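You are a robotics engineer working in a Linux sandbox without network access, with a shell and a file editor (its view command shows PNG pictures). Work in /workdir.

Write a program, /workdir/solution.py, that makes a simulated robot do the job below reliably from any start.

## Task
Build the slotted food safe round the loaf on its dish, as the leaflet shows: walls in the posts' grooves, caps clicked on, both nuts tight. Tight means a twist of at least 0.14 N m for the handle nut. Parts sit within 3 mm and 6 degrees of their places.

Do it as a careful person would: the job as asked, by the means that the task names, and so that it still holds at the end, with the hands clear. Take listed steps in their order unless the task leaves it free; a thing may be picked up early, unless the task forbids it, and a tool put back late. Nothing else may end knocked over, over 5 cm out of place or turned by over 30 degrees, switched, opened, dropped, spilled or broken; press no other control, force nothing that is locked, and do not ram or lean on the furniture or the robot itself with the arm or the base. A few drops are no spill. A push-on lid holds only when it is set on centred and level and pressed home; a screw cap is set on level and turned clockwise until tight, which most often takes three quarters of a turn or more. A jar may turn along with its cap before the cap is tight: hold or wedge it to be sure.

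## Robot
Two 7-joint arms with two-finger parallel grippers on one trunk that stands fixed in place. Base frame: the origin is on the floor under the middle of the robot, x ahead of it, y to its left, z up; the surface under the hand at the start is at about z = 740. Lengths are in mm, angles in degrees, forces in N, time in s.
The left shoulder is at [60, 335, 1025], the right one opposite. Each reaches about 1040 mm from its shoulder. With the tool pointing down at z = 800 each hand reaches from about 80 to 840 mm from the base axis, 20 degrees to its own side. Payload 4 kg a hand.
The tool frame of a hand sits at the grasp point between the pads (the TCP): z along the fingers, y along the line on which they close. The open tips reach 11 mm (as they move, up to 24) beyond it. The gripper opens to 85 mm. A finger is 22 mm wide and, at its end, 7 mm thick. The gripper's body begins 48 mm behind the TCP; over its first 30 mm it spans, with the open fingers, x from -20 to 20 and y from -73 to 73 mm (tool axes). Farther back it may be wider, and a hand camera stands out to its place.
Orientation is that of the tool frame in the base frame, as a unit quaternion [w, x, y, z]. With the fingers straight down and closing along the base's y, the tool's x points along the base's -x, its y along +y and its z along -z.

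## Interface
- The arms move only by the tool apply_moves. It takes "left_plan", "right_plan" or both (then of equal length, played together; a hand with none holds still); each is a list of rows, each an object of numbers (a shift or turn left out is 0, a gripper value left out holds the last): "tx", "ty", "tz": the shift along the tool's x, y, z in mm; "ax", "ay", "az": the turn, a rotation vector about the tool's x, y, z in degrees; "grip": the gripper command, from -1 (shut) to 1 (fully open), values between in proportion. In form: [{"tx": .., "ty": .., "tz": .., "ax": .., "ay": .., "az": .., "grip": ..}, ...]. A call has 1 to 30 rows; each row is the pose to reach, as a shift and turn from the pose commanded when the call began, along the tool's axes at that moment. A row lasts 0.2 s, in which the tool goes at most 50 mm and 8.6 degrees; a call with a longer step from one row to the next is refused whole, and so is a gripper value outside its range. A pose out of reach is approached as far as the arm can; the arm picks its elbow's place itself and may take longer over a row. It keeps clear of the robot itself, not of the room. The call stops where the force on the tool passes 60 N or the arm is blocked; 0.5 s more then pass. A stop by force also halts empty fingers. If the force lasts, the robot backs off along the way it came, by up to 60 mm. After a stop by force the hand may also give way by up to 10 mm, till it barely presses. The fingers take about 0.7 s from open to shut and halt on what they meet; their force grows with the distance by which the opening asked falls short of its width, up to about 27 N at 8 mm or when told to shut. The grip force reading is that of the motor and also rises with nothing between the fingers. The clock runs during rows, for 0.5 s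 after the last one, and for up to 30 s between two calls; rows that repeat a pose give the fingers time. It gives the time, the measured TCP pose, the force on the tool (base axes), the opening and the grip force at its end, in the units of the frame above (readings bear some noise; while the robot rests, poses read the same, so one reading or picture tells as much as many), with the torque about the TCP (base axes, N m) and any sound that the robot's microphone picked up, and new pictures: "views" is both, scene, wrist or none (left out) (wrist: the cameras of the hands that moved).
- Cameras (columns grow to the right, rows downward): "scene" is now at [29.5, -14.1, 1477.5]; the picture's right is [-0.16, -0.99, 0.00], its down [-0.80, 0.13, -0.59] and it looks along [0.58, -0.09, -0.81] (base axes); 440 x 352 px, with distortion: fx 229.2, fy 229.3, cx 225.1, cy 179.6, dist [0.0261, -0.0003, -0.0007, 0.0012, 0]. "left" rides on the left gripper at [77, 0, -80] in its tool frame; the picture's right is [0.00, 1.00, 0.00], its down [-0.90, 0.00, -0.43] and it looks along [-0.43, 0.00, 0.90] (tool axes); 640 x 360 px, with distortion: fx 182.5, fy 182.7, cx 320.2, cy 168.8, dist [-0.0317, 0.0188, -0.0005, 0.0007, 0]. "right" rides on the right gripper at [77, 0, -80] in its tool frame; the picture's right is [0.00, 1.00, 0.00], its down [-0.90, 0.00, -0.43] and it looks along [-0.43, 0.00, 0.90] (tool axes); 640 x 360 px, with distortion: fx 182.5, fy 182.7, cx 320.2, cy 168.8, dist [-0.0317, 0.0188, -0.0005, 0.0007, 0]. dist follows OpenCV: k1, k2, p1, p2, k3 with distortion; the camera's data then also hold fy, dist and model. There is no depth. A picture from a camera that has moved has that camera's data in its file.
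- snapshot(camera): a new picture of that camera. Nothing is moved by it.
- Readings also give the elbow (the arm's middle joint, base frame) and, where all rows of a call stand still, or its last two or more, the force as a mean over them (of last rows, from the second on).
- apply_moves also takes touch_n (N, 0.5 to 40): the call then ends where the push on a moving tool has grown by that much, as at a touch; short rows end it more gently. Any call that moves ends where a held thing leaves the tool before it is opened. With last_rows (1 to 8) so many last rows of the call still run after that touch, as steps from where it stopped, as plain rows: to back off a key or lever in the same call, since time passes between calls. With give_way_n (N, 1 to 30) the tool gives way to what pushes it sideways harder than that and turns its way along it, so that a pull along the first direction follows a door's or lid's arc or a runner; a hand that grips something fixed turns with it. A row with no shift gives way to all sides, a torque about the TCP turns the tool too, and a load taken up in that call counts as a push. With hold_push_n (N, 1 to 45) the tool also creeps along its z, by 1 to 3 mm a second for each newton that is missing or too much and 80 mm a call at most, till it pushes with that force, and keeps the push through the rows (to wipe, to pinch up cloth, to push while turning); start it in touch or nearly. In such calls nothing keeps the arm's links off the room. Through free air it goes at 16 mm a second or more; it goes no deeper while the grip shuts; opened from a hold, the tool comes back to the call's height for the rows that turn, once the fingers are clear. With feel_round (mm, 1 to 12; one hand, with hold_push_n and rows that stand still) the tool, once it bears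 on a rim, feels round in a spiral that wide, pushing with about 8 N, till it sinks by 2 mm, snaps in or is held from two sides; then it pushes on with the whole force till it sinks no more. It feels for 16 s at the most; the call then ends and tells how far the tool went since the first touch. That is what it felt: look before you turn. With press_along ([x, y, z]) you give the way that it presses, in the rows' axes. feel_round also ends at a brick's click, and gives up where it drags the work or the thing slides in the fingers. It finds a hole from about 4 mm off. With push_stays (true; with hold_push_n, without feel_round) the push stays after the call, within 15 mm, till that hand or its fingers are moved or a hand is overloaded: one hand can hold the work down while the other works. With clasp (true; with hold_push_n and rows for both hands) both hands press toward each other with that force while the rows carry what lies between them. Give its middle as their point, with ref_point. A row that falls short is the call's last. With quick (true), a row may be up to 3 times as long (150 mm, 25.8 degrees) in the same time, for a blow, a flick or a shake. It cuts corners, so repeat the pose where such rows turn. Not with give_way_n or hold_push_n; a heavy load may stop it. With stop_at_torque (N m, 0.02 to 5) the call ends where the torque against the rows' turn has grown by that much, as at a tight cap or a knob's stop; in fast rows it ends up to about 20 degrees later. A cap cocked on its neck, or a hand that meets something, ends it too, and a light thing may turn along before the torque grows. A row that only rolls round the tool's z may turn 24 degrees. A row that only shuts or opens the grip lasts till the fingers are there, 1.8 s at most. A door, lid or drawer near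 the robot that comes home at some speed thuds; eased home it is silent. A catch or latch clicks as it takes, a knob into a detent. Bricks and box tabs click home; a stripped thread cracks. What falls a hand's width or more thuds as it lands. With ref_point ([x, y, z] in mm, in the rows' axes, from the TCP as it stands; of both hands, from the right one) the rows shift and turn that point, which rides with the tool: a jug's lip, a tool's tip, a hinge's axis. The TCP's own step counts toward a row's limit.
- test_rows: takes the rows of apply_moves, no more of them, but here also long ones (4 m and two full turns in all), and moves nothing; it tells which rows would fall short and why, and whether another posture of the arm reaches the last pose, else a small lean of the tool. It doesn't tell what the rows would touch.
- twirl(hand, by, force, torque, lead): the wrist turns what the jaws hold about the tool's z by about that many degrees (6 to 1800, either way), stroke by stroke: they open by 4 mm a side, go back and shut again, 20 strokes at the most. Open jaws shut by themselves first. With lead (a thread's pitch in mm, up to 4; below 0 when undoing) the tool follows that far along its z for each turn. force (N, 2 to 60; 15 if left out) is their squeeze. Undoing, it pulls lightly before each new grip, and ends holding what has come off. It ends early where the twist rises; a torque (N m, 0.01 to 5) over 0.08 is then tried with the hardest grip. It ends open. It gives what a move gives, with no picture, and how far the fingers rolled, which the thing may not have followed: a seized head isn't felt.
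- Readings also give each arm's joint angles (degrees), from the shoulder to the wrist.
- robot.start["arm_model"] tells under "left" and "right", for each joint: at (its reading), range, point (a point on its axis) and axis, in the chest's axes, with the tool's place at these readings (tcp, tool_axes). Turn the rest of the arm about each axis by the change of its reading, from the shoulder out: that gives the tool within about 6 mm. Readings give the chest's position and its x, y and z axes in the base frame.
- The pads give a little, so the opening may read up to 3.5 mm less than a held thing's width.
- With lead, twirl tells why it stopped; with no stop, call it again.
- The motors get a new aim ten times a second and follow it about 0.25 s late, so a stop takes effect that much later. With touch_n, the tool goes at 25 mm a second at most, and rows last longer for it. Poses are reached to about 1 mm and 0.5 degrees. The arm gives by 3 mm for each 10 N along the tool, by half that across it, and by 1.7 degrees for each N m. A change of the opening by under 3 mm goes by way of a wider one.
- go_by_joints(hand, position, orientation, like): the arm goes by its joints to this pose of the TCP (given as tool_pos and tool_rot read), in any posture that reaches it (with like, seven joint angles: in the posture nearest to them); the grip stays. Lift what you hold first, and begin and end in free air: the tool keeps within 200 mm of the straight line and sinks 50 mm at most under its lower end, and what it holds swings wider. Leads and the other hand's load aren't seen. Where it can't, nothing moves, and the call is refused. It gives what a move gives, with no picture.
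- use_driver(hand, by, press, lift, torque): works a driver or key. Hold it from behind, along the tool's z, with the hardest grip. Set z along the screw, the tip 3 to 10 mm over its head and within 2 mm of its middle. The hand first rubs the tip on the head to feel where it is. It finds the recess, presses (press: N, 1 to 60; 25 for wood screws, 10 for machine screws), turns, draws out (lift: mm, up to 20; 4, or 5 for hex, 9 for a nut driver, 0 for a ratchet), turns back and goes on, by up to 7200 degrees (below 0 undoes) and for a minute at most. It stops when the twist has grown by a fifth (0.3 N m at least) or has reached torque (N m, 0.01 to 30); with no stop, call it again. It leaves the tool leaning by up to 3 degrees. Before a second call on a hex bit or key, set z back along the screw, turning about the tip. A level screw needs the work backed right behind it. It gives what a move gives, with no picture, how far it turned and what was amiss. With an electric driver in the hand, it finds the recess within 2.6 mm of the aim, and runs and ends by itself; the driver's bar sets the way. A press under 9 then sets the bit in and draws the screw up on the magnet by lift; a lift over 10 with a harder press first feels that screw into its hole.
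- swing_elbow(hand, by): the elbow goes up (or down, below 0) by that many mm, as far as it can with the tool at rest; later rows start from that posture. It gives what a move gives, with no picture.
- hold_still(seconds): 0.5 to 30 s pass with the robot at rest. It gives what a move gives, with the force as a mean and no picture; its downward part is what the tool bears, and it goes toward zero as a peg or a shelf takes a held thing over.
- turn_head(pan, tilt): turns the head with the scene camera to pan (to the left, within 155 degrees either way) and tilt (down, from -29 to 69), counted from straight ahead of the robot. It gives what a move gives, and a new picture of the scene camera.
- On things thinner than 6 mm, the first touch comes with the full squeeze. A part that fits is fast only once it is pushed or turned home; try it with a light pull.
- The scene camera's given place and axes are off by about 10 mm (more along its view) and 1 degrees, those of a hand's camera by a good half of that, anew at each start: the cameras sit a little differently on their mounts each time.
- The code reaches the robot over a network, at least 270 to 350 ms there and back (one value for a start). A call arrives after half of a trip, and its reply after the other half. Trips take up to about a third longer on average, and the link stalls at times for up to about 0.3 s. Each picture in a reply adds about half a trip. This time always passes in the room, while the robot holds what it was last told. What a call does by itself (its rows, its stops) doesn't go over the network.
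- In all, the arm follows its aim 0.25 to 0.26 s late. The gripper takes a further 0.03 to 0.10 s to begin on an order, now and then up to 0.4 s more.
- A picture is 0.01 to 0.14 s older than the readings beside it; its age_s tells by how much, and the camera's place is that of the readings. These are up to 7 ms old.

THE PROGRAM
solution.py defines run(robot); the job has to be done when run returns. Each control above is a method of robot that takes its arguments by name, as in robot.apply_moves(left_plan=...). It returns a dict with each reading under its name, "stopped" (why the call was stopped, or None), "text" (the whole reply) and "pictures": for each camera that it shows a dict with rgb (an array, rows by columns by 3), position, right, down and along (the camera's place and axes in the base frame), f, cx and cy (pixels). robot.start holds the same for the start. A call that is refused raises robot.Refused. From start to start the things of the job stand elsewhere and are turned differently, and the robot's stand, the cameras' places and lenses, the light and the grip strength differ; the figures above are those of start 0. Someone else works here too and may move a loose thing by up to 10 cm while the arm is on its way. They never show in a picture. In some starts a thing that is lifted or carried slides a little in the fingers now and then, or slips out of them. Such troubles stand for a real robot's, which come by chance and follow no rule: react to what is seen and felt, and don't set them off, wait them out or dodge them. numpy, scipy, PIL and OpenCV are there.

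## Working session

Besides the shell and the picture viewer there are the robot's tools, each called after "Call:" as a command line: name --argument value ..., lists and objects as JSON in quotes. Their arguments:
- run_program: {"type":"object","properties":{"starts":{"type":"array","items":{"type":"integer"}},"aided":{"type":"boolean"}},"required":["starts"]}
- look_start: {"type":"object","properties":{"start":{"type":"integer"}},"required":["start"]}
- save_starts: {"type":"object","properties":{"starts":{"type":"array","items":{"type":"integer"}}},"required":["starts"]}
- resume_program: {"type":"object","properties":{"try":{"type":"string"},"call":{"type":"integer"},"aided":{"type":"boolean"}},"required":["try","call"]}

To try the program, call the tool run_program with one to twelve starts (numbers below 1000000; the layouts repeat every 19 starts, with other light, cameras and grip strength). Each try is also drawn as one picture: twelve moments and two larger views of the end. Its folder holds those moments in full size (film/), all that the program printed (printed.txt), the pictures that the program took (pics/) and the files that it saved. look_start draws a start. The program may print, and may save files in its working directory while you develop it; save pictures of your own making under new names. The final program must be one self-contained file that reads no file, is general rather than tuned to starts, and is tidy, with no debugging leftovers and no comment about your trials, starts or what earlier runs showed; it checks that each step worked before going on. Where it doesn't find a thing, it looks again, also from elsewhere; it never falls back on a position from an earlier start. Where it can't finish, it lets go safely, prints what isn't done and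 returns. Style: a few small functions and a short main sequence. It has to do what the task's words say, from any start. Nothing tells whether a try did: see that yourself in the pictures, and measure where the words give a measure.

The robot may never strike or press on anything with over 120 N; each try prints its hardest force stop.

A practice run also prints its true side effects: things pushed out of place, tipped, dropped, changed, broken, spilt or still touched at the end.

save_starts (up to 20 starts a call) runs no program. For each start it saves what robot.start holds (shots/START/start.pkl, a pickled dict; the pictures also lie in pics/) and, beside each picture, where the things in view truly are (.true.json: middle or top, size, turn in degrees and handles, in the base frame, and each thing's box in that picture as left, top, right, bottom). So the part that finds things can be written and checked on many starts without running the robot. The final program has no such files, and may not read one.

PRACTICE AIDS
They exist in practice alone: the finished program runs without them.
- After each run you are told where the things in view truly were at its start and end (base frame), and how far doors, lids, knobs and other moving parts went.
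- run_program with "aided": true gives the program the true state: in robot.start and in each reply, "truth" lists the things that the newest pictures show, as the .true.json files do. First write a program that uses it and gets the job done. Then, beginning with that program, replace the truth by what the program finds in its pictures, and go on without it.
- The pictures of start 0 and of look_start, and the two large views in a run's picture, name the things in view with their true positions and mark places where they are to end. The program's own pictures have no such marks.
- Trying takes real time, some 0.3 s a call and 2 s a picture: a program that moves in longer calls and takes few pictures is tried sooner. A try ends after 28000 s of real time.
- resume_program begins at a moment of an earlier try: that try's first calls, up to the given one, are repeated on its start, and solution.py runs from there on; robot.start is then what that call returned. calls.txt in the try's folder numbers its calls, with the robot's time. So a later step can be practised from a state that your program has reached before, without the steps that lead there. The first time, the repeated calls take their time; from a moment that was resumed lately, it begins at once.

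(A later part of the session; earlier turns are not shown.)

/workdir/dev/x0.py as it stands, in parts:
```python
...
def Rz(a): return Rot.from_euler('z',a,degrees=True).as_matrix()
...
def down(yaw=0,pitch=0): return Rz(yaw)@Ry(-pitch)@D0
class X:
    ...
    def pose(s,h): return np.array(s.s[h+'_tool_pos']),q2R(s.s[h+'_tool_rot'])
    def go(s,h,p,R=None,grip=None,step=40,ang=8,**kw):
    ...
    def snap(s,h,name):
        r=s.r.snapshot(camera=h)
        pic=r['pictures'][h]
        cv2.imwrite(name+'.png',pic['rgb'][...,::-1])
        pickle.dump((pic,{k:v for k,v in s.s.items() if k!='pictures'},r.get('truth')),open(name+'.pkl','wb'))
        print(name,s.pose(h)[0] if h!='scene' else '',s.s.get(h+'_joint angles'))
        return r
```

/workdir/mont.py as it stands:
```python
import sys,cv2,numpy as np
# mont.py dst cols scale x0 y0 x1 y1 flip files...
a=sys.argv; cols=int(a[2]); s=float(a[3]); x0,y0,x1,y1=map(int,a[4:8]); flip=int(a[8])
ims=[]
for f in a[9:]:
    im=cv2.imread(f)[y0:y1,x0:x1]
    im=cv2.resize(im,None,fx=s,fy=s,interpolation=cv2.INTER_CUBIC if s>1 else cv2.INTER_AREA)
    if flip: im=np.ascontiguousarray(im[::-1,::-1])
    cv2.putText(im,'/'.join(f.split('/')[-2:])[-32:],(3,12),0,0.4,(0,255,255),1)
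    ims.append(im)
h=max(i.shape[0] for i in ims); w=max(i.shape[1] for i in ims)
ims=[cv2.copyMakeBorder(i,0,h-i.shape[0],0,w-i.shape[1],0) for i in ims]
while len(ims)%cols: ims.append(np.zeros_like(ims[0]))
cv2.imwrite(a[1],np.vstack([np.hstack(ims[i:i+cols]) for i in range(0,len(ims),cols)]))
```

View /workdir/v/a.png

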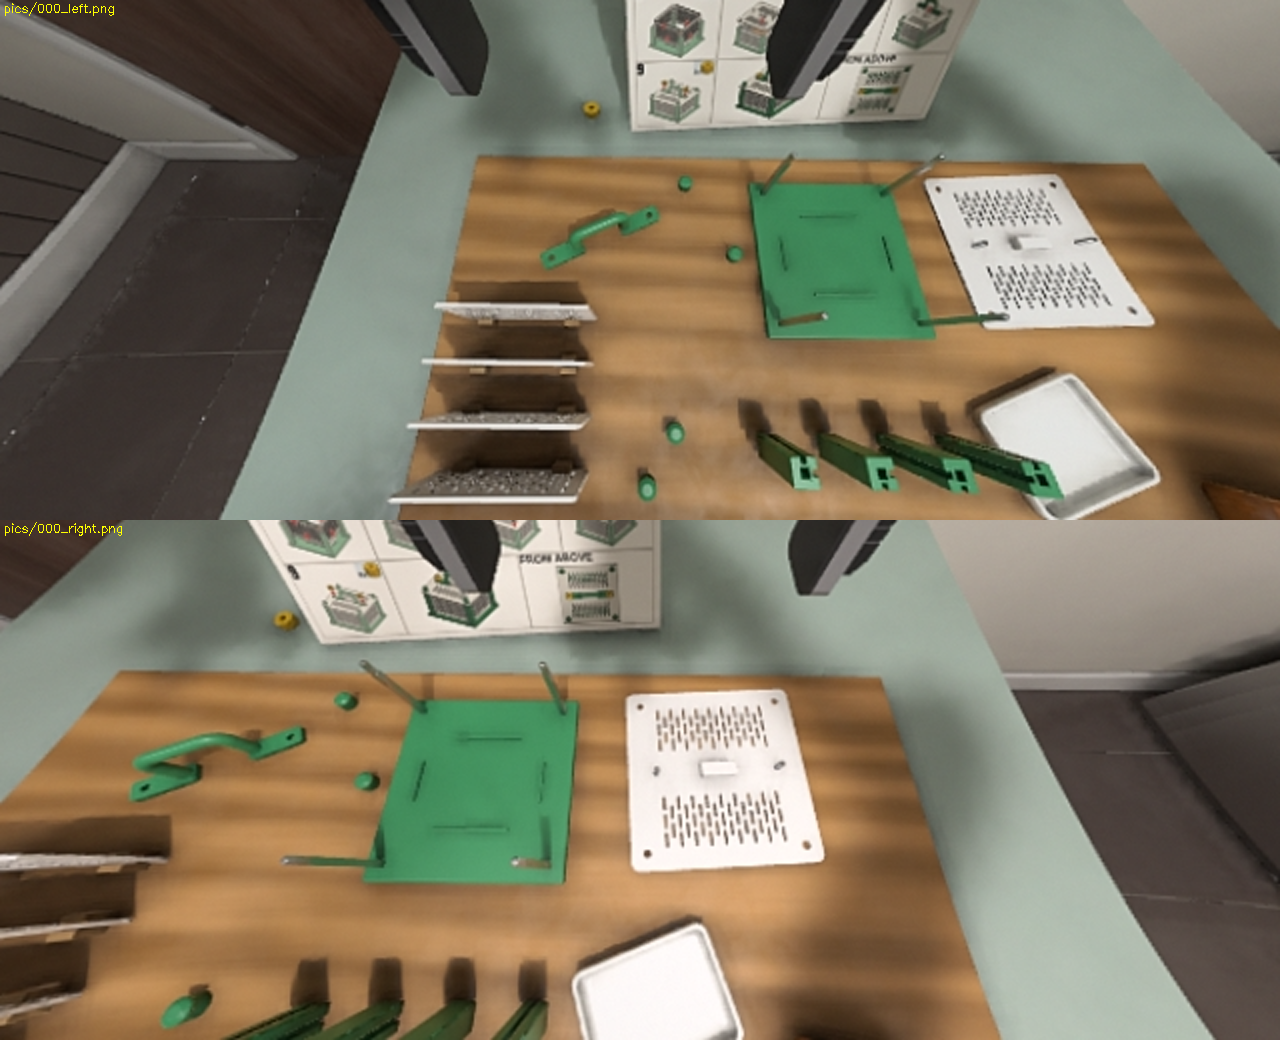

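```bash
cd /workdir; cat > dev/e2.py <<'E'
def run(robot):
    x=X(robot)
    def view(h,name,cam,yaw=0,pitch=0,up=None,grip=None):
        R=down(yaw,pitch); p=np.array(cam,float)-R@[77,0,-80]
        if up is not None:
            q=x.pose(h)[0]
            if q[2]<up: x.go(h,[q[0],q[1],up])
            x.go(h,[p[0],p[1],max(up,p[2])],R)
        x.go(h,p,R,grip=grip); x.snap(h,h[0]+'_'+name)
    B=np.array([487,-135,0.])
    def basev(h,yaws):
        for i,(yaw,pitch,d,z) in enumerate(yaws):
            view(h,f'base{i}',B+Rz(yaw)@[-d,0,z],yaw,pitch)
    x.go('left',[400,330,1080],down(0))
    basev('right',[(0,0,40,980),(45,0,40,980),(90,0,40,980),(90,-20,-30,980),(0,-20,-30,980),(-45,0,40,980),(-80,0,40,980),(0,20,120,980),(0,0,60,1080)])
    view('right','leaf0',[560,-60,1010],0,25)
    view('right','leaf1',[560,-160,1010],0,25)
    view('right','leaf2',[570,-60,930],0,25)
    view('right','leaf3',[570,-160,930],0,25)
    view('right','rod0',[412,-210,950],0,0,up=950)
    view('right','roof0',[450,-355,900],0,0,up=950)
    view('right','roof1',[487,-390,900],90,0)
    view('right','roof2',[430,-355,870],0,0)
    view('right','roof3',[380,-355,850],0,20)
    view('right','dish0',[280,-290,880],0,0,up=900)
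    view('right','dish1',[280,-290,880],20,0)
    view('right','dish2',[280,-290,880],110,0,up=950)
    view('right','loaf0',[230,-439,920],0,0,up=950)
    view('right','loaf1',[245,-500,900],90,0)
    view('right','post0',[287,-194,930],0,0,up=950)
    view('right','post1',[287,-165,900],0,-20,up=950)
    view('right','post2',[287,-107,930],0,0,up=950)
    view('right','post3',[230,-165,930],0,0)
    view('right','nut0',[190,-83,930],0,0,up=950)
    for g in (1,.5,0,-.5,-1):
        x.go('right',[400,-400,1050],down(0),grip=g); x.go('right',[400,-400,1050],down(0),grip=g); print(g,x.s['right_opening'],x.s['right_grasp_force']); x.snap('right',f'r_grip{g}')
    x.go('right',[400,-450,1080],down(0),grip=1)
    basev('left',[(0,0,40,980),(-45,0,40,980),(-90,0,40,980),(-90,-20,-30,980),(0,-20,-30,980),(45,0,40,980),(0,20,120,980),(0,0,60,1080)])
    view('left','handle0',[480,150,920],0,0,up=950)
    view('left','handle1',[470,140,920],25,0)
    view('left','handle2',[450,130,890],25,20)
    view('left','handle3',[493,150,920],-65,0,up=950)
    view('left','cap0',[520,49,870],0,0,up=950)
    view('left','cap1',[470,49,830],0,20)
    view('left','nut0',[640,200,870],0,0,up=950)
    view('left','nut1',[600,200,820],0,20)
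    view('left','wall0',[314,220,930],0,0,up=950)
    view('left','wall1',[340,280,930],-90,0,up=950)
    view('left','wall2',[340,360,860],-90,20)
    view('left','wall3',[220,220,930],0,0,up=950)
E
cat dev/x0.py dev/e2.py > solution.py
```

```text
(no output)
```

Call:
run_program --starts '[18]'

```text
start 18: the program ran to its end; ended at 196 s after 144 calls; force stops 1, the hardest at 79 N; side effects: none; picture: runs/005_start18/film.png
truly, at the start (base frame, mm): cake dish middle [297.0, -290.0, 758.0], turned -70.0 degrees; carrot cake loaf middle [245.0, -439.0, 770.0], turned -99.0 degrees; corner post middle [287.0, -20.0, 792.0], turned -90.0 degrees; corner post middle [287.0, -78.0, 792.0], turned -180.0 degrees; corner post middle [287.0, -136.0, 792.0], turned 90.0 degrees; corner post middle [287.0, -194.0, 792.0], turned 0.0 degrees; slotted wall middle [269.0, 220.0, 792.0], turned -90.0 degrees; slotted wall middle [314.0, 220.0, 792.0], turned -90.0 degrees; slotted wall middle [359.0, 220.0, 792.0], turned -90.0 degrees; slotted wall middle [404.0, 220.0, 792.0], turned -90.0 degrees; slotted roof middle [487.0, -355.0, 761.0], turned -87.0 degrees; bow handle middle [493.0, 150.0, 776.0], turned -65.0 degrees; rod cap middle [561.0, 49.0, 758.0], turned -80.0 degrees; rod cap middle [472.0, -4.0, 758.0], turned -42.0 degrees; rod cap middle [299.0, 70.0, 758.0], turned -136.0 degrees; rod cap middle [257.0, 97.0, 758.0], turned -103.0 degrees
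truly, at the end (base frame, mm): cake dish middle [297.0, -290.0, 758.0], turned -70.0 degrees; carrot cake loaf middle [245.0, -439.0, 770.0], turned -99.0 degrees; corner post middle [287.0, -20.0, 792.0], turned -90.0 degrees; corner post middle [287.0, -78.0, 792.0], turned -180.0 degrees; corner post middle [287.0, -136.0, 792.0], turned 90.0 degrees; corner post middle [287.0, -194.0, 792.0], turned 1.0 degrees; slotted wall middle [269.0, 220.0, 792.0], turned -90.0 degrees; slotted wall middle [314.0, 220.0, 792.0], turned -90.0 degrees; slotted wall middle [359.0, 220.0, 792.0], turned -90.0 degrees; slotted wall middle [404.0, 220.0, 792.0], turned -90.0 degrees; slotted roof middle [487.0, -355.0, 761.0], turned -87.0 degrees; bow handle middle [493.0, 150.0, 776.0], turned -65.0 degrees; rod cap middle [561.0, 49.0, 758.0], turned -80.0 degrees; rod cap middle [472.0, -4.0, 758.0], turned -42.0 degrees; rod cap middle [299.0, 70.0, 758.0], turned -136.0 degrees; rod cap middle [257.0, 97.0, 758.0], turned -103.0 degrees
oaf0 [ 306.  -438.7  839.6] [-72.5, 75.2, -106.1, 134.0, 68.5, 91.1, 116.3]
r_loaf1 [ 250.7 -423.6  818.3] [-60.1, 97.2, -129.6, 145.0, 59.6, 117.5, 175.4]
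r_post0 [ 365.2 -191.7  850.1] [-25.2, 57.5, -86.8, 122.0, 63.2, 71.3, 88.9]
r_post1 [ 329.9 -166.3  799.1] [-19.3, 70.6, -80.0, 111.6, 54.5, 75.5, 96.7]
r_post2 [ 364.4 -107.4  849.3] [-10.4, 56.5, -81.1, 114.3, 61.3, 69.7, 83.9]
r_post3 [ 306.9 -162.1  852.1] [-18.3, 52.0, -86.4, 128.3, 60.7, 65.0, 77.8]
r_nut0 [265.4 -85.2 852.4] [-0.4, 48.2, -79.6, 124.2, 56.9, 60.9, 68.7]
1 85.3 0.1
r_grip1 [ 400.6 -400.  1051. ] [-63.8, 50.5, -111.0, 97.9, 47.4, 100.8, 134.2]
0.5 64.7 0.1
r_grip0.5 [ 399.6 -399.9 1050.8] [-64.0, 50.7, -111.0, 97.7, 46.9, 100.8, 134.0]
0 42.7 0.1
r_grip0 [ 400.1 -400.3 1051.2] [-63.5, 50.6, -110.8, 97.5, 47.1, 101.2, 134.4]
-0.5 21.1 0.0
r_grip-0.5 [ 400.1 -400.  1050.2] [-63.9, 50.4, -111.0, 98.1, 47.3, 100.6, 133.9]
-1 0.1 20.8
r_grip-1 [ 400.5 -400.4 1049.2] [-63.6, 50.6, -110.6, 97.8, 47.2, 100.8, 134.0]
l_base0 [ 525.2 -133.8  899.3] [34.5, 59.4, -33.9, 42.9, 28.9, 83.6, 123.0]
l_base1 [ 513.  -161.8  900.5] [36.5, 62.4, -40.4, 38.2, 34.9, 86.8, 165.0]
l_base2 [ 498.3 -167.2  900.3] [31.8, 75.7, -92.7, 40.6, 82.7, 102.4, 175.1]
l_base3 [ 497.2 -168.2  899.8] [32.5, 78.6, -102.2, 40.5, 91.9, 106.4, 175.1]
l_base4 [ 526.3 -150.9  890.4] [44.7, 77.6, -96.1, 1.1, 91.5, 110.8, 171.0]
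l_base5 [ 513.6 -110.7  898.4] [22.3, 73.6, -89.4, 51.9, 76.7, 99.6, 59.9]
l_base6 [ 465.3 -134.1  932.7] [25.4, 67.1, -87.7, 73.4, 87.3, 97.1, 82.6]
l_base7 [ 504.7 -136.8  996.2] [32.1, 66.8, -89.8, 32.7, 76.7, 109.2, 113.2]
l_handle0 [554.4 149.1 836.7] [-14.9, 74.4, -87.7, 84.7, 74.0, 89.2, 110.8]
l_handle1 [540.9 171.  842.9] [-18.5, 71.4, -86.2, 89.3, 71.5, 86.5, 85.0]
l_handle2 [540.8 171.8 841.1] [-14.1, 65.1, -80.2, 104.9, 86.5, 82.7, 65.6]
l_handle3 [525.3  80.7 839.4] [-6.3, 78.1, -93.4, 84.2, 78.4, 94.7, 166.3]
l_cap0 [598.9  51.9 793.3] [0.2, 79.3, -82.7, 66.9, 77.5, 87.6, 114.0]
l_cap1 [569.4  47.5 779.8] [-1.8, 74.7, -76.7, 95.1, 96.1, 76.7, 85.1]
l_nut0 [715.7 199.4 790.7] [-7.6, 81.9, -83.0, 46.5, 79.3, 90.6, 141.5]
l_nut1 [701.3 200.  770.7] [-18.8, 79.6, -78.8, 82.1, 96.6, 71.7, 114.4]
l_wall0 [391.  219.8 851.3] [-30.4, 65.2, -92.9, 119.3, 66.8, 80.2, 92.2]
l_wall1 [340.8 202.9 850.1] [-21.1, 81.5, -110.6, 126.2, 70.3, 101.2, 161.3]
l_wall2 [338.4 260.4 810.6] [-37.2, 112.1, -133.9, 135.4, 76.4, 115.9, 175.6]
l_wall3 [296.4 219.5 850.7] [-28.8, 58.7, -95.6, 133.8, 62.6, 72.7, 78.2]
```

```bash
cd /workdir; R=runs/005_start18; head -24 $R/printed.txt; python3 mont.py v/a.png 2 2 120 0 520 260 1 $R/r_leaf{0,1,2,3}.png
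```

```text
r_base0 [ 524.7 -131.3  897.9] [-8.6, 48.9, -60.1, 85.6, 43.7, 71.3, 122.5]
r_base1 [ 511.6 -112.1  900.4] [-9.6, 53.7, -70.3, 86.6, 51.2, 76.1, 159.3]
r_base2 [ 490.7 -101.5  901.2] [-4.4, 86.0, -117.6, 89.6, 86.0, 117.5, 175.1]
r_base3 [489.7 -97.4 899.3] [-3.1, 85.5, -116.4, 88.8, 86.1, 118.0, 175.1]
r_base4 [ 562.  -134.4  880.1] [-3.5, 72.8, -78.2, 52.3, 54.2, 105.4, 130.7]
r_base5 [ 513.8 -161.5  900.3] [-17.6, 55.3, -75.7, 90.5, 54.7, 77.7, 70.1]
r_base6 [ 492.8 -171.9  900.6] [-18.3, 49.1, -69.8, 94.8, 48.4, 71.8, 38.2]
r_base7 [ 466.7 -135.9  930.8] [-18.1, 46.2, -84.6, 112.7, 70.8, 70.3, 87.8]
r_base8 [ 505.1 -135.4  999.4] [-14.4, 53.7, -87.9, 79.5, 53.6, 94.3, 114.2]
r_leaf0 [665.2 -61.7 969.1] [-1.3, 57.9, -76.3, 72.0, 78.6, 79.4, 111.1]
r_leaf1 [ 662.  -156.7  971.2] [-16.5, 55.8, -80.5, 82.9, 77.8, 74.9, 113.9]
r_leaf2 [671.1 -60.3 889.7] [-1.8, 63.5, -72.4, 77.8, 84.5, 72.6, 104.8]
r_leaf3 [ 675.2 -159.9  887.3] [-15.7, 62.1, -74.8, 86.8, 84.9, 68.4, 108.6]
r_rod0 [ 491.4 -208.9  867.3] [-25.8, 60.7, -81.8, 99.9, 62.1, 78.1, 110.9]
r_roof0 [ 527.5 -354.2  820.8] [-42.4, 68.6, -81.4, 98.4, 69.8, 79.1, 127.6]
r_roof1 [ 499.8 -326.8  819.8] [-37.6, 92.0, -110.0, 104.2, 86.9, 109.8, 175.4]
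r_roof2 [ 507.7 -355.1  791. ] [-43.6, 84.8, -95.9, 103.3, 83.3, 94.6, 119.6]
r_roof3 [ 478.7 -354.5  800.1] [-51.4, 84.3, -97.5, 129.5, 100.7, 87.7, 101.5]
r_dish0 [ 357.8 -287.4  798.8] [-40.1, 78.2, -96.6, 130.6, 76.4, 86.9, 89.4]
r_dish1 [ 352.  -263.2  799.7] [-34.9, 79.2, -97.9, 130.9, 76.6, 88.7, 103.3]
STOP stopped in row 4 (right hand): the force on the tool passed its limit at 79 N (the readings are from after the stop); the commanded pose is now the measured one
r_dish2 [ 270.9 -209.6  834.9] [-14.2, 83.2, -117.1, 142.3, 68.1, 101.5, 157.5]
r_loaf0 [ 306.  -438.7  839.6] [-72.5, 75.2, -106.1, 134.0, 68.5, 91.1, 116.3]
r_loaf1 [ 250.7 -423.6  818.3] [-60.1, 97.2, -129.6, 145.0, 59.6, 117.5, 175.4]
```

View /workdir/v/a.png

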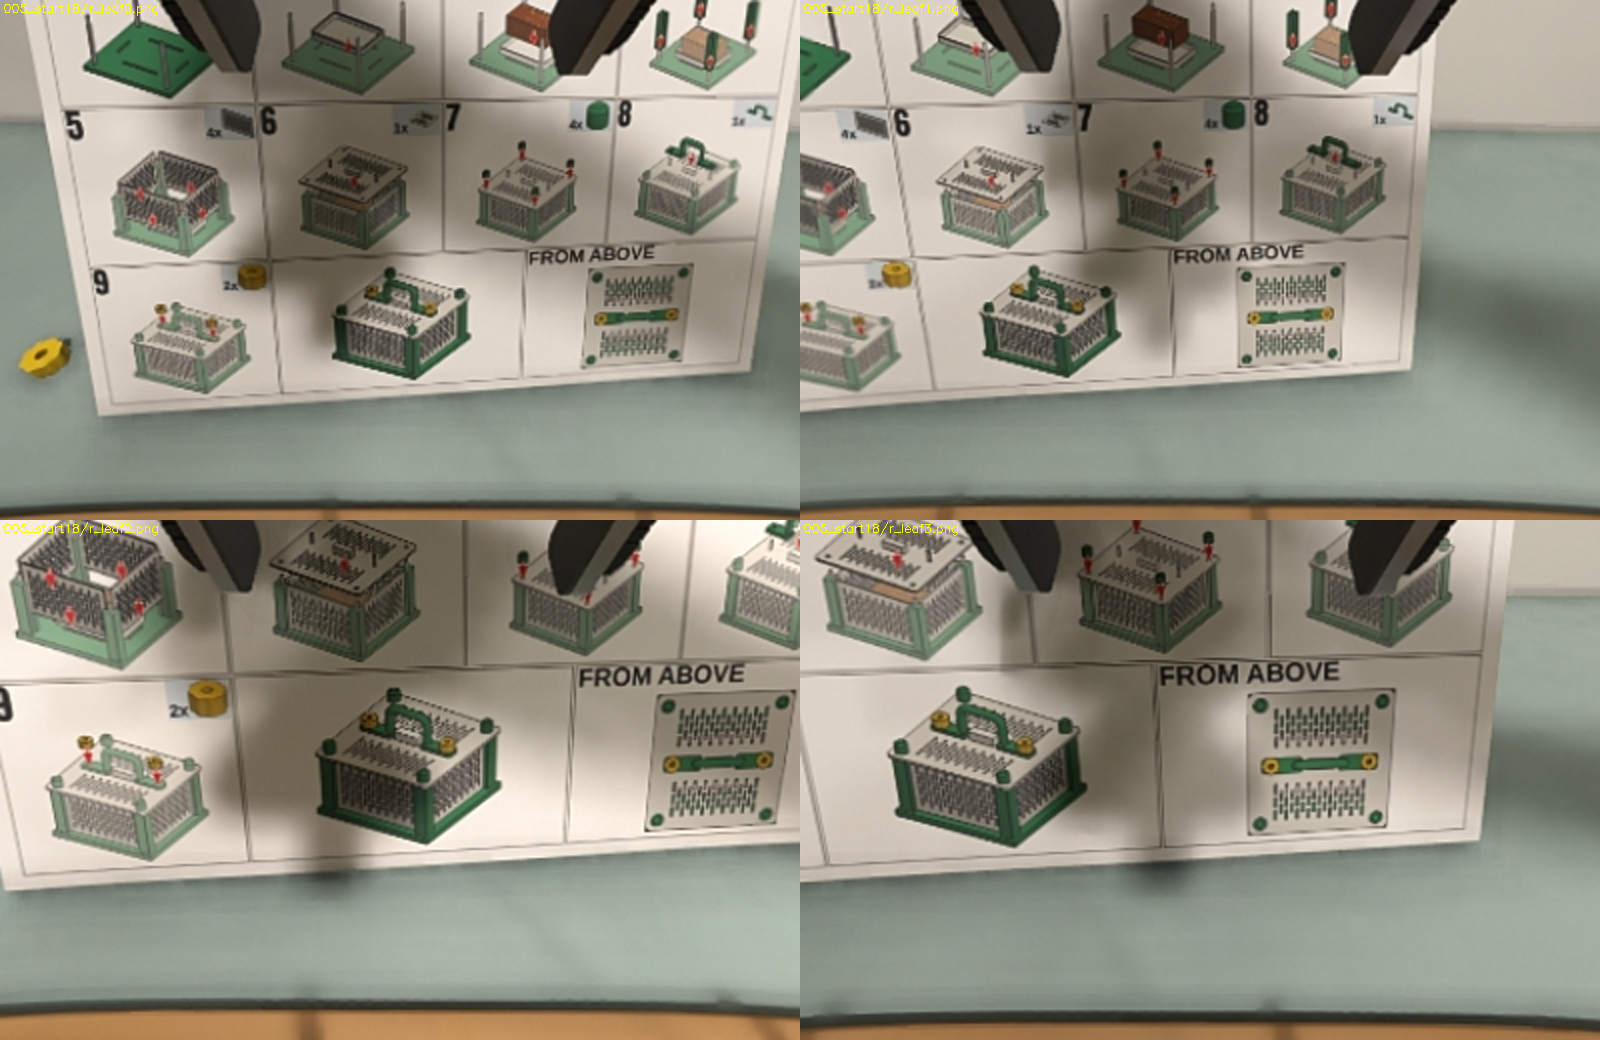

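```bash
cd /workdir; R=runs/005_start18; python3 mont.py v/a.png 2 2.2 140 0 500 220 1 $R/r_{rod0,roof2,roof3,post0,post1,dish1}.png; python3 mont.py v/b.png 2 2.2 140 0 500 220 1 $R/l_{handle1,handle2,cap1,nut1,wall1,wall2}.png
```

```text
(no output)
```

View /workdir/v/a.png

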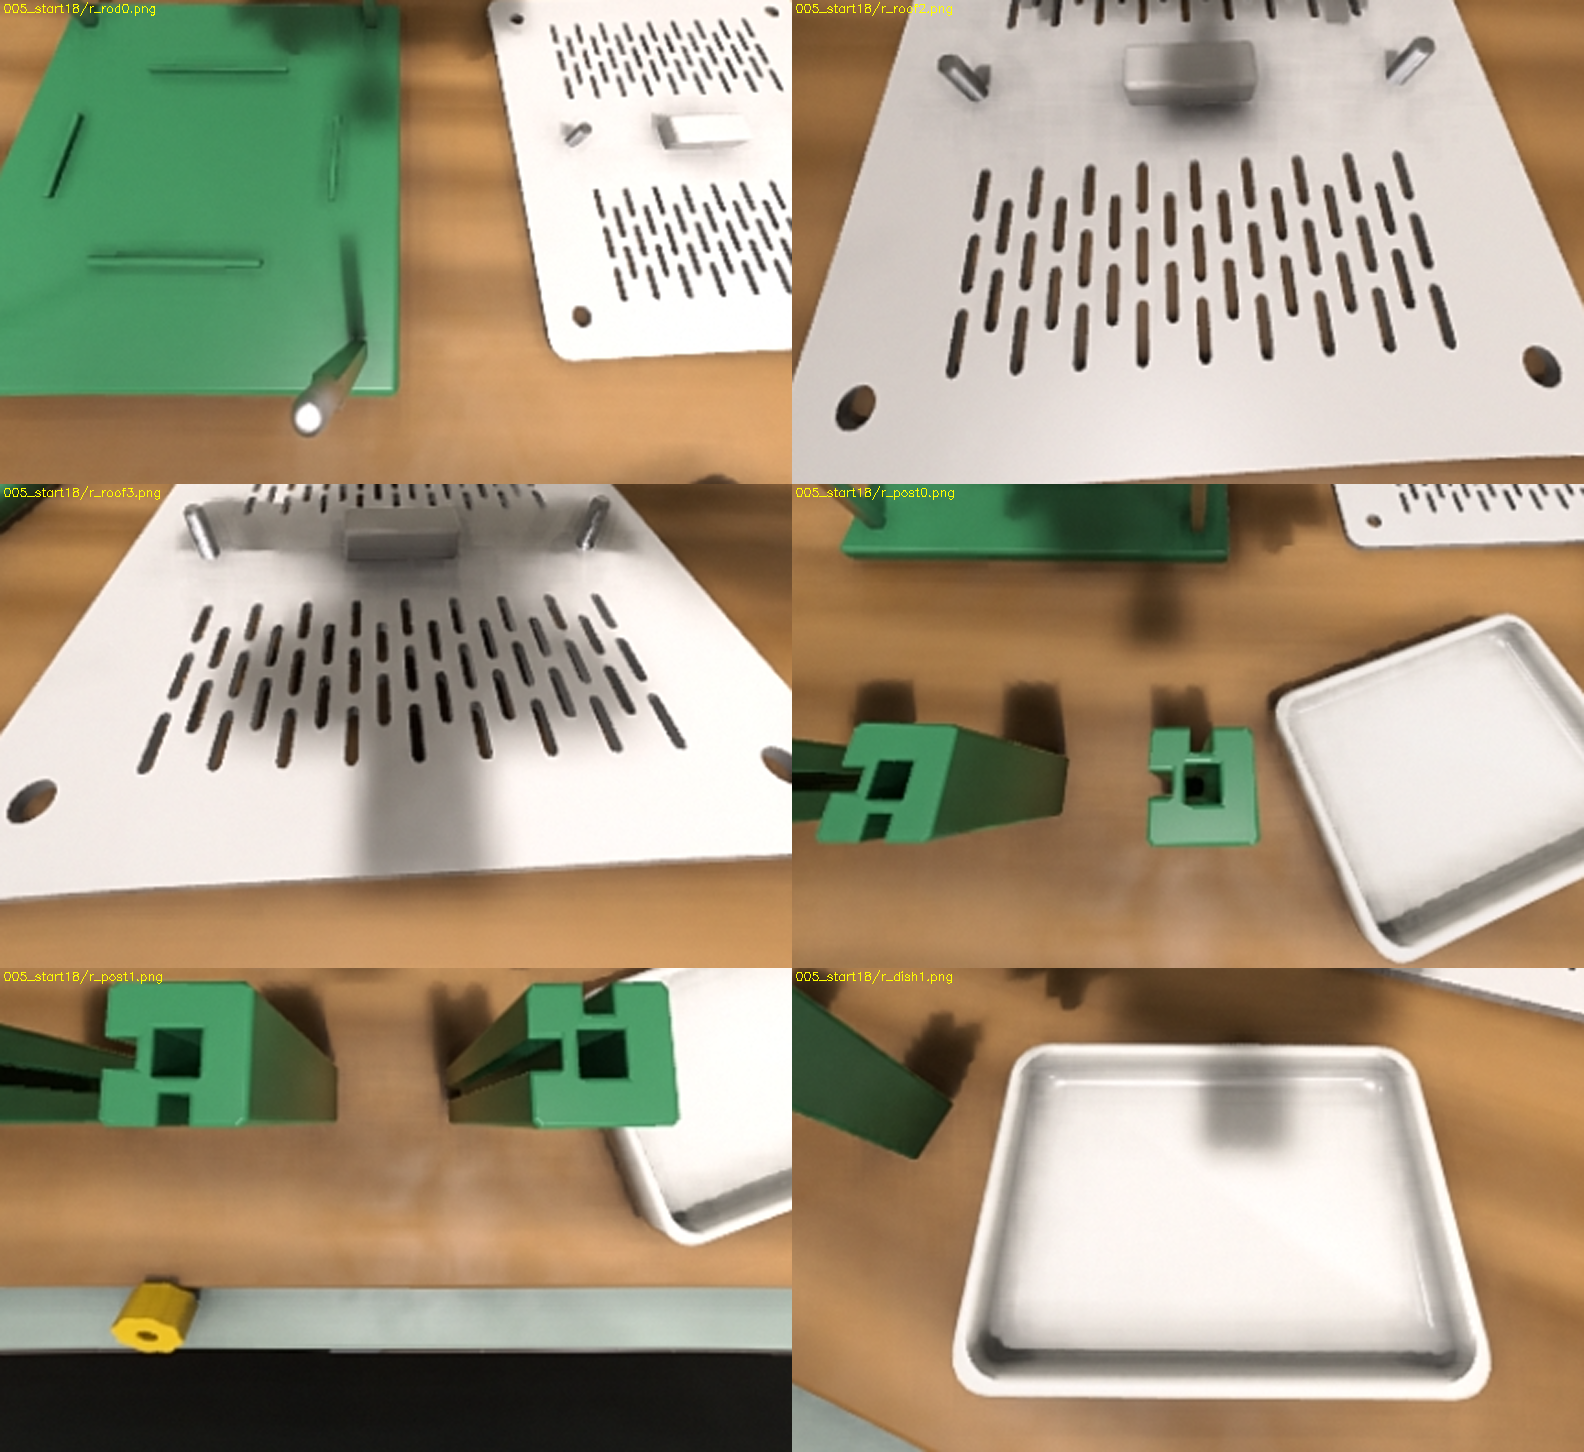

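View /workdir/v/b.png

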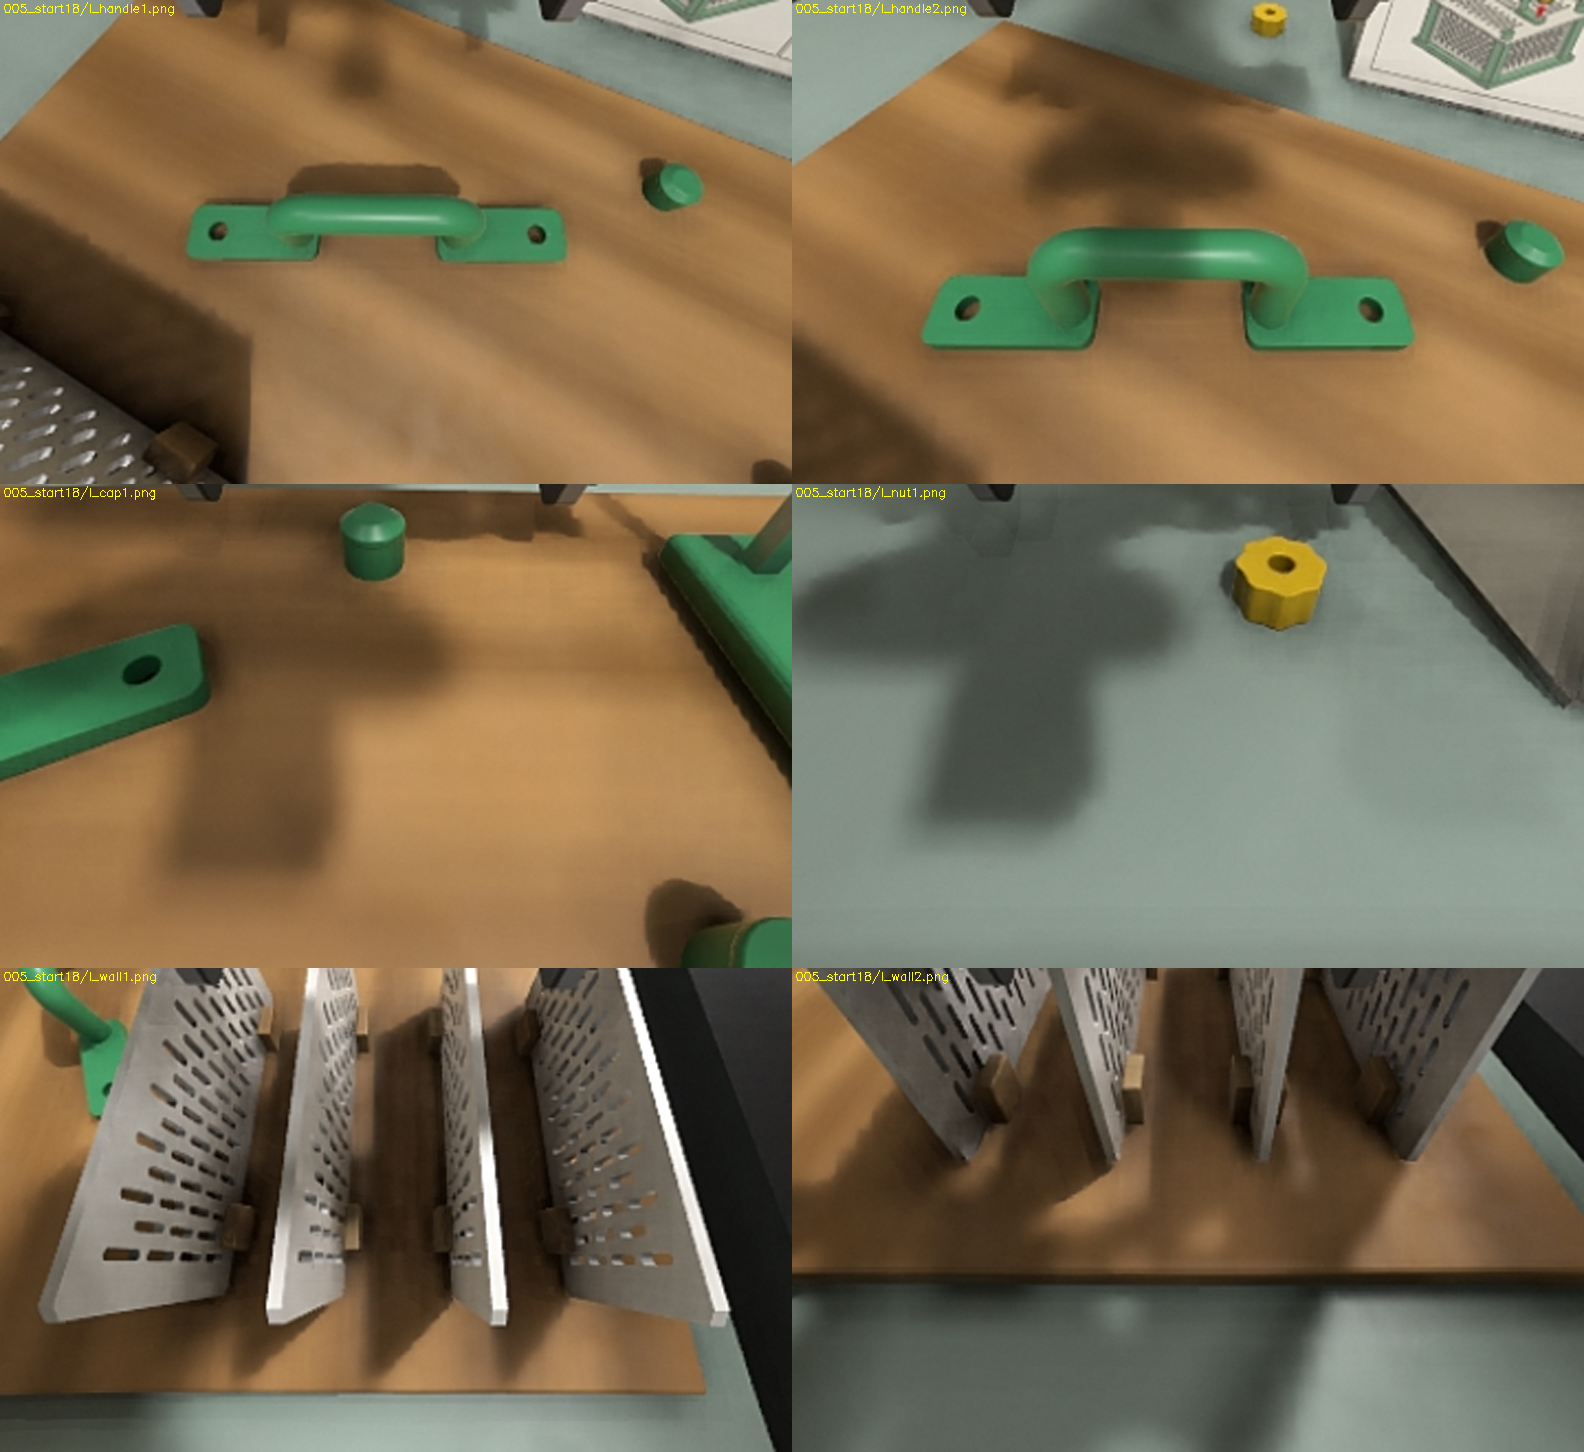

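```bash
cd /workdir; cat > cam.py <<'E'
import numpy as np,cv2,pickle
from scipy.spatial.transform import Rotation as Rot
from scipy.optimize import least_squares
np.set_printoptions(precision=2, suppress=True, linewidth=160)
def Rz(a): return Rot.from_euler('z',a,degrees=True).as_matrix()
class Shot:
    def __init__(s,pic,m=None):
        s.rgb=pic['rgb']; s.pic=pic
        u,_,v=np.linalg.svd(np.array([pic['right'],pic['down'],pic['along']]).T); s.R0=u@v
        s.p0=np.array(pic['position'],float); s.f=np.array([pic['f'],pic['fy']]); s.c=np.array([pic['cx'],pic['cy']]); s.d=np.array(pic['dist'],float)
        s.mount(np.zeros(6) if m is None else m)
    def mount(s,m):
        s.p=s.p0+s.R0@m[:3]; s.R=s.R0@Rot.from_rotvec(m[3:6],degrees=True).as_matrix(); return s
    def proj(s,P):
        q=(np.asarray(P,float)-s.p)@s.R; x,y=q[...,0]/q[...,2],q[...,1]/q[...,2]; r=x*x+y*y
        k1,k2,p1,p2,k3=s.d; g=1+r*(k1+r*(k2+r*k3))
        return np.stack([x*g+2*p1*x*y+p2*(r+2*x*x),y*g+p1*(r+2*y*y)+2*p2*x*y],-1)*s.f+s.c
    def ray(s,uv):
        K=np.array([[s.f[0],0,s.c[0]],[0,s.f[1],s.c[1]],[0,0,1.]])
        n=cv2.undistortPointsIter(np.array(uv,float).reshape(-1,1,2),K,s.d,None,None,(3,50,1e-9)).reshape(-1,2)
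        return np.c_[n,np.ones(len(n))]@s.R.T
    def onz(s,uv,z):
        d=s.ray(uv); return s.p+d*((z-s.p[2])/d[:,2:])
    def ortho(s,c,half,res,yaw=0,U=None,V=None):
        hu,hv=(half,half) if np.isscalar(half) else half
        a=np.arange(-hu,hu+res/2,res); b=np.arange(-hv,hv+res/2,res)
        if U is None: U=Rz(yaw)[:,0]; V=-Rz(yaw)[:,1]
        P=np.array(c)+a[None,:,None]*np.array(U)+b[:,None,None]*np.array(V)
        uv=s.proj(P).astype(np.float32)
        return cv2.remap(s.rgb,uv[...,0],uv[...,1],cv2.INTER_CUBIC)
def load(f,m=None): return Shot(pickle.load(open(f+'.pkl','rb'))[0],m)
def grid(im,half,res,step=10):
    im=np.ascontiguousarray(im[...,::-1]); hu,hv=(half,half) if np.isscalar(half) else half
    o=im.copy()
    for k in range(-int(hu//step),int(hu//step)+1):
        x=int(round((k*step+hu)/res)); cv2.line(o,(x,0),(x,im.shape[0]),(255,0,0) if k else (0,0,255)); cv2.putText(im,str(k*step),(x+1,10),0,.35,(0,255,255));cv2.putText(o,str(k*step),(x+1,10),0,.35,(0,255,255))
    for k in range(-int(hv//step),int(hv//step)+1):
        y=int(round((k*step+hv)/res)); cv2.line(o,(0,y),(im.shape[1],y),(255,0,0) if k else (0,0,255)); cv2.putText(im,str(-k*step),(1,y-1),0,.35,(0,255,255));cv2.putText(o,str(-k*step),(1,y-1),0,.35,(0,255,255))
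    return cv2.addWeighted(im,.65,o,.35,0)
E
cat > dev/cal0.py <<'E'
import sys; sys.path.insert(0,'/workdir')
from cam import *
import glob
R='runs/005_start18/'
def blobs(s):
    g=cv2.cvtColor(s.rgb,cv2.COLOR_RGB2GRAY).astype(np.float32)
    bg=cv2.morphologyEx(g,cv2.MORPH_CLOSE,np.ones((21,21)))
    d=1-g/np.maximum(bg,1)
    n,l,st,ce=cv2.connectedComponentsWithStats((d>.25).astype(np.uint8))
    out=[]
    for i in range(1,n):
        if st[i,4]<5 or st[i,4]>600: continue
        m=cv2.dilate((l==i).astype(np.uint8),np.ones((3,3)))>0
        y,x=np.nonzero(m); w=np.clip(d[m]-.1,0,.35); out.append([x@w/w.sum(),y@w/w.sum()])
    return np.array(out)
s=load(R+'r_roof0'); P=(s.onz(blobs(s),752)-[487,-355,752])@Rz(-87)
P=P[(abs(P[:,:2])<85).all(1)]; print(P[np.lexsort((P[:,0],np.round(P[:,1]/3)))][:,:2].T)
cv2.imwrite('v/a.png',grid(s.ortho([487,-355,752],100,.2,-87),100,.2))
E
python3 dev/cal0.py
```

```text
[[ 84.34 -82.84 -61.53 -45.89 -30.25 -14.53   1.    16.62  32.22  47.8   63.37   8.89  24.49  40.08  55.62 -53.64 -37.98 -22.38  -6.7  -61.37 -45.73 -30.13
  -14.43   1.14  16.74  32.32  47.91  63.48 -53.5  -37.84 -22.17  -6.54   8.96  24.58  40.17  55.74 -61.28 -45.58 -29.95 -14.27   1.26  16.86  32.45  48.03
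   63.61  -9.98  74.84 -71.44 -60.82 -45.2  -29.5  -13.84   1.82  17.06  32.91  48.49  64.01 -21.62  -5.99   9.6   24.99  40.77  56.35 -52.95 -37.22   1.92
   17.09  33.    48.57  64.18 -60.67 -45.05 -29.35 -13.79 -52.7  -37.09 -21.36  -5.81   9.86  25.19  40.86  60.11 -60.56 -45.17 -29.17 -13.77   2.02  17.41
   33.08  48.72]
 [-77.45 -75.51 -64.82 -64.76 -64.98 -64.96 -65.11 -64.99 -65.17 -65.21 -65.28 -55.57 -55.58 -55.78 -55.89 -55.24 -55.37 -55.32 -55.42 -45.78 -45.74 -46.
  -45.96 -45.96 -46.02 -46.14 -46.21 -46.29 -36.28 -36.33 -36.55 -36.56 -36.62 -36.69 -36.8  -36.97 -26.85 -26.85 -27.   -27.16 -27.15 -27.32 -27.3  -27.23
  -27.46   0.42  10.42  11.57  40.14  40.04  40.11  39.86  40.23  40.15  39.6   39.31  39.26  49.25  49.23  49.31  49.01  49.06  48.65  49.61  49.61  58.34
   58.21  58.24  58.09  58.05  59.02  59.11  58.97  58.57  68.93  68.35  68.29  68.18  68.61  67.95  67.93  72.3   77.84  78.64  77.83  77.69  77.56  77.33
   77.33  77.17]]
```

View /workdir/v/a.png

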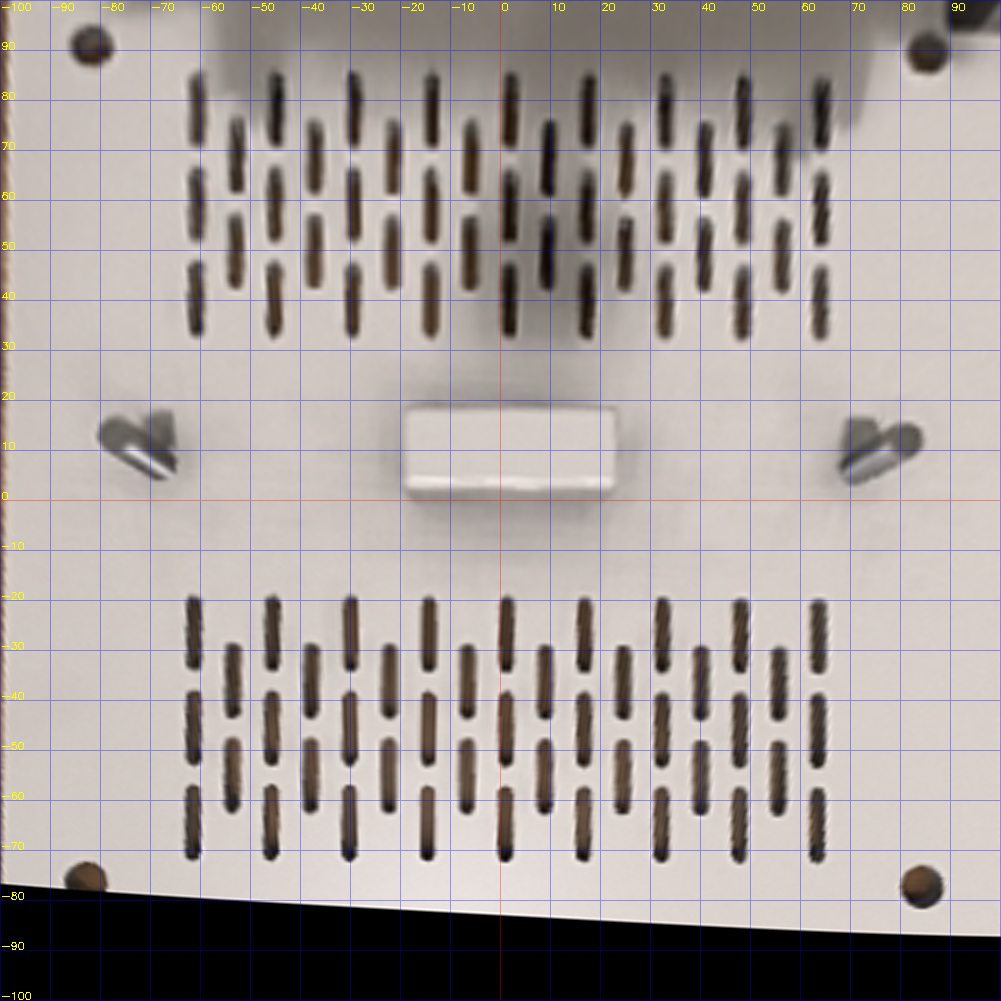

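```bash
cd /workdir; cat >> dev/cal0.py <<'E'
print('----')
M=[[x,sg*y] for sg in(1,-1) for y in(30,47,64) for x in range(-56,57,14)]+[[x,sg*y] for sg in(1,-1) for y in(38.5,55.5) for x in range(-49,50,14)]+[[a,b] for a in(75,-75) for b in (75,-75)]
M=np.c_[M,np.zeros(len(M))]
names=['roof0','roof1','roof2','roof3','rod0','base0','base5','base6','base7','base4','base1','post0']
S=[load(R+'r_'+n) for n in names]; B=[blobs(s) for s in S]
x=np.r_[0,0,14,0,0,0, 487,-355,752.5,-87, 1,0,0,1,1]
# init from roof0
def pred(x,s):
    s.mount(x[:6]); s.f=np.array([182.5,182.7])*x[10]; s.c=np.array([320.2,168.8])+x[11:13]
    return s.proj((M*[x[13],x[14],1])@Rz(x[9]).T+x[6:9])
def run(x,idx,free,th):
    obs=[]
    for i in idx:
        u=pred(x,S[i]); d=np.linalg.norm(u[:,None]-B[i][None],axis=2); j=d.argmin(1); ok=d.min(1)<th
        obs.append((i,ok,B[i][j[ok]]))
    def f(y):
        z=x.copy(); z[free]=y
        return np.concatenate([(pred(z,S[i])[ok]-b).ravel() for i,ok,b in obs])
    r=least_squares(f,x[free],loss='soft_l1',f_scale=.2); z=x.copy(); z[free]=r.x
    return z,obs
best=None
for dx in range(-8,9,2):
  for dy in range(-8,9,2):
    for dz in (10,14,18):
        z=x.copy(); z[:3]=dx,dy,dz
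        c=sum(np.minimum(np.linalg.norm(pred(z,S[i])[:,None]-B[i][None],axis=2).min(1),4).sum() for i in (0,1,2))
        if best is None or c<best[0]: best=c,z
x=best[1]; print(x)
for th in (4,3,2): x,o=run(x,[0,1,2],[0,1,2,3,4,5,9],th)
print(x)
for free in (list(range(10)),list(range(10))+[13,14],list(range(13)),list(range(15))):
    y=x.copy()
    for th in (2,1.5,1.5,1): y,o=run(y,range(len(S)),free,th)
    print(np.round(y,3).tolist())
    for i,ok,b in o:
        e=pred(y,S[i])[ok]-b; print('  ',names[i],ok.sum(),np.median(e,0),e.std(0),end=';')
    print()
E
python3 dev/cal0.py | sed -n '/----/,$p'
```

```text
----
[   2.    -8.    14.     0.     0.     0.   487.  -355.   752.5  -87.     1.     0.     0.     1.     1. ]
[  -0.22   -7.38   12.32    0.29    0.68   -0.95  487.   -355.    752.5   -86.25    1.      0.      0.      1.      1.  ]
[1.666, -6.959, 11.331, 0.02, 0.017, -0.437, 487.496, -354.524, 753.961, -86.96, 1.0, 0.0, 0.0, 1.0, 1.0]
   roof0 86 [-0.18 -0.2 ] [0.1  0.18];   roof1 87 [0.02 0.07] [0.19 0.21];   roof2 84 [-0.04  0.21] [0.17 0.26];   roof3 85 [ 0.13 -0.02] [0.23 0.24];   rod0 90 [ 0.16 -0.03] [0.08 0.13];   base0 89 [0.2  0.19] [0.08 0.14];   base5 64 [-0.08  0.18] [0.18 0.11];   base6 80 [-0.03 -0.03] [0.25 0.11];   base7 89 [ 0.03 -0.08] [0.12 0.15];   base4 90 [-0.21 -0.04] [0.13 0.19];   base1 15 [ 0.07 -0.  ] [0.07 0.07];   post0 53 [ 0.01 -0.05] [0.13 0.18];
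[1.762, -6.965, 11.533, 0.025, -0.007, -0.437, 487.481, -354.469, 753.918, -86.965, 1.0, 0.0, 0.0, 0.999, 0.999]
   roof0 86 [-0.15 -0.26] [0.1  0.18];   roof1 87 [0.03 0.1 ] [0.18 0.2 ];   roof2 84 [-0.03  0.21] [0.17 0.26];   roof3 85 [ 0.15 -0.01] [0.23 0.24];   rod0 90 [ 0.11 -0.04] [0.06 0.12];   base0 89 [0.18 0.17] [0.07 0.12];   base5 64 [-0.08  0.19] [0.16 0.11];   base6 80 [-0.02 -0.01] [0.25 0.11];   base7 89 [ 0.02 -0.12] [0.11 0.13];   base4 90 [-0.2  -0.06] [0.08 0.16];   base1 15 [-0.02 -0.16] [0.06 0.07];   post0 53 [0.01 0.03] [0.12 0.17];
[1.463, -6.962, 11.58, 0.036, 0.028, -0.443, 487.519, -354.574, 753.949, -86.941, 0.998, -0.18, -0.047, 1.0, 1.0]
   roof0 86 [-0.18 -0.18] [0.09 0.18];   roof1 87 [0.03 0.03] [0.19 0.22];   roof2 84 [-0.02  0.23] [0.15 0.25];   roof3 85 [ 0.11 -0.01] [0.23 0.24];   rod0 90 [ 0.14 -0.03] [0.07 0.12];   base0 89 [0.22 0.21] [0.09 0.14];   base5 64 [-0.09  0.16] [0.17 0.11];   base6 79 [-0.09 -0.08] [0.23 0.11];   base7 89 [ 0.06 -0.07] [0.12 0.15];   base4 90 [-0.19 -0.02] [0.12 0.18];   base1 15 [0.1 0. ] [0.06 0.07];   post0 54 [-0.03 -0.06] [0.14 0.21];
[1.591, -6.959, 12.093, 0.096, 0.039, -0.445, 487.493, -354.514, 753.909, -86.945, 0.996, -0.025, -0.202, 0.998, 0.998]
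   roof0 86 [-0.14 -0.22] [0.12 0.18];   roof1 87 [0.04 0.07] [0.17 0.18];   roof2 84 [-0.01  0.2 ] [0.16 0.24];   roof3 85 [ 0.13 -0.02] [0.21 0.24];   rod0 90 [ 0.1  -0.03] [0.07 0.11];   base0 89 [0.16 0.17] [0.09 0.12];   base5 64 [-0.07  0.18] [0.15 0.11];   base6 79 [-0.06 -0.07] [0.23 0.11];   base7 89 [ 0.08 -0.1 ] [0.12 0.13];   base4 90 [-0.2  -0.03] [0.09 0.15];   base1 15 [ 0.03 -0.2 ] [0.06 0.06];   post0 53 [-0.05  0.03] [0.13 0.18];
```

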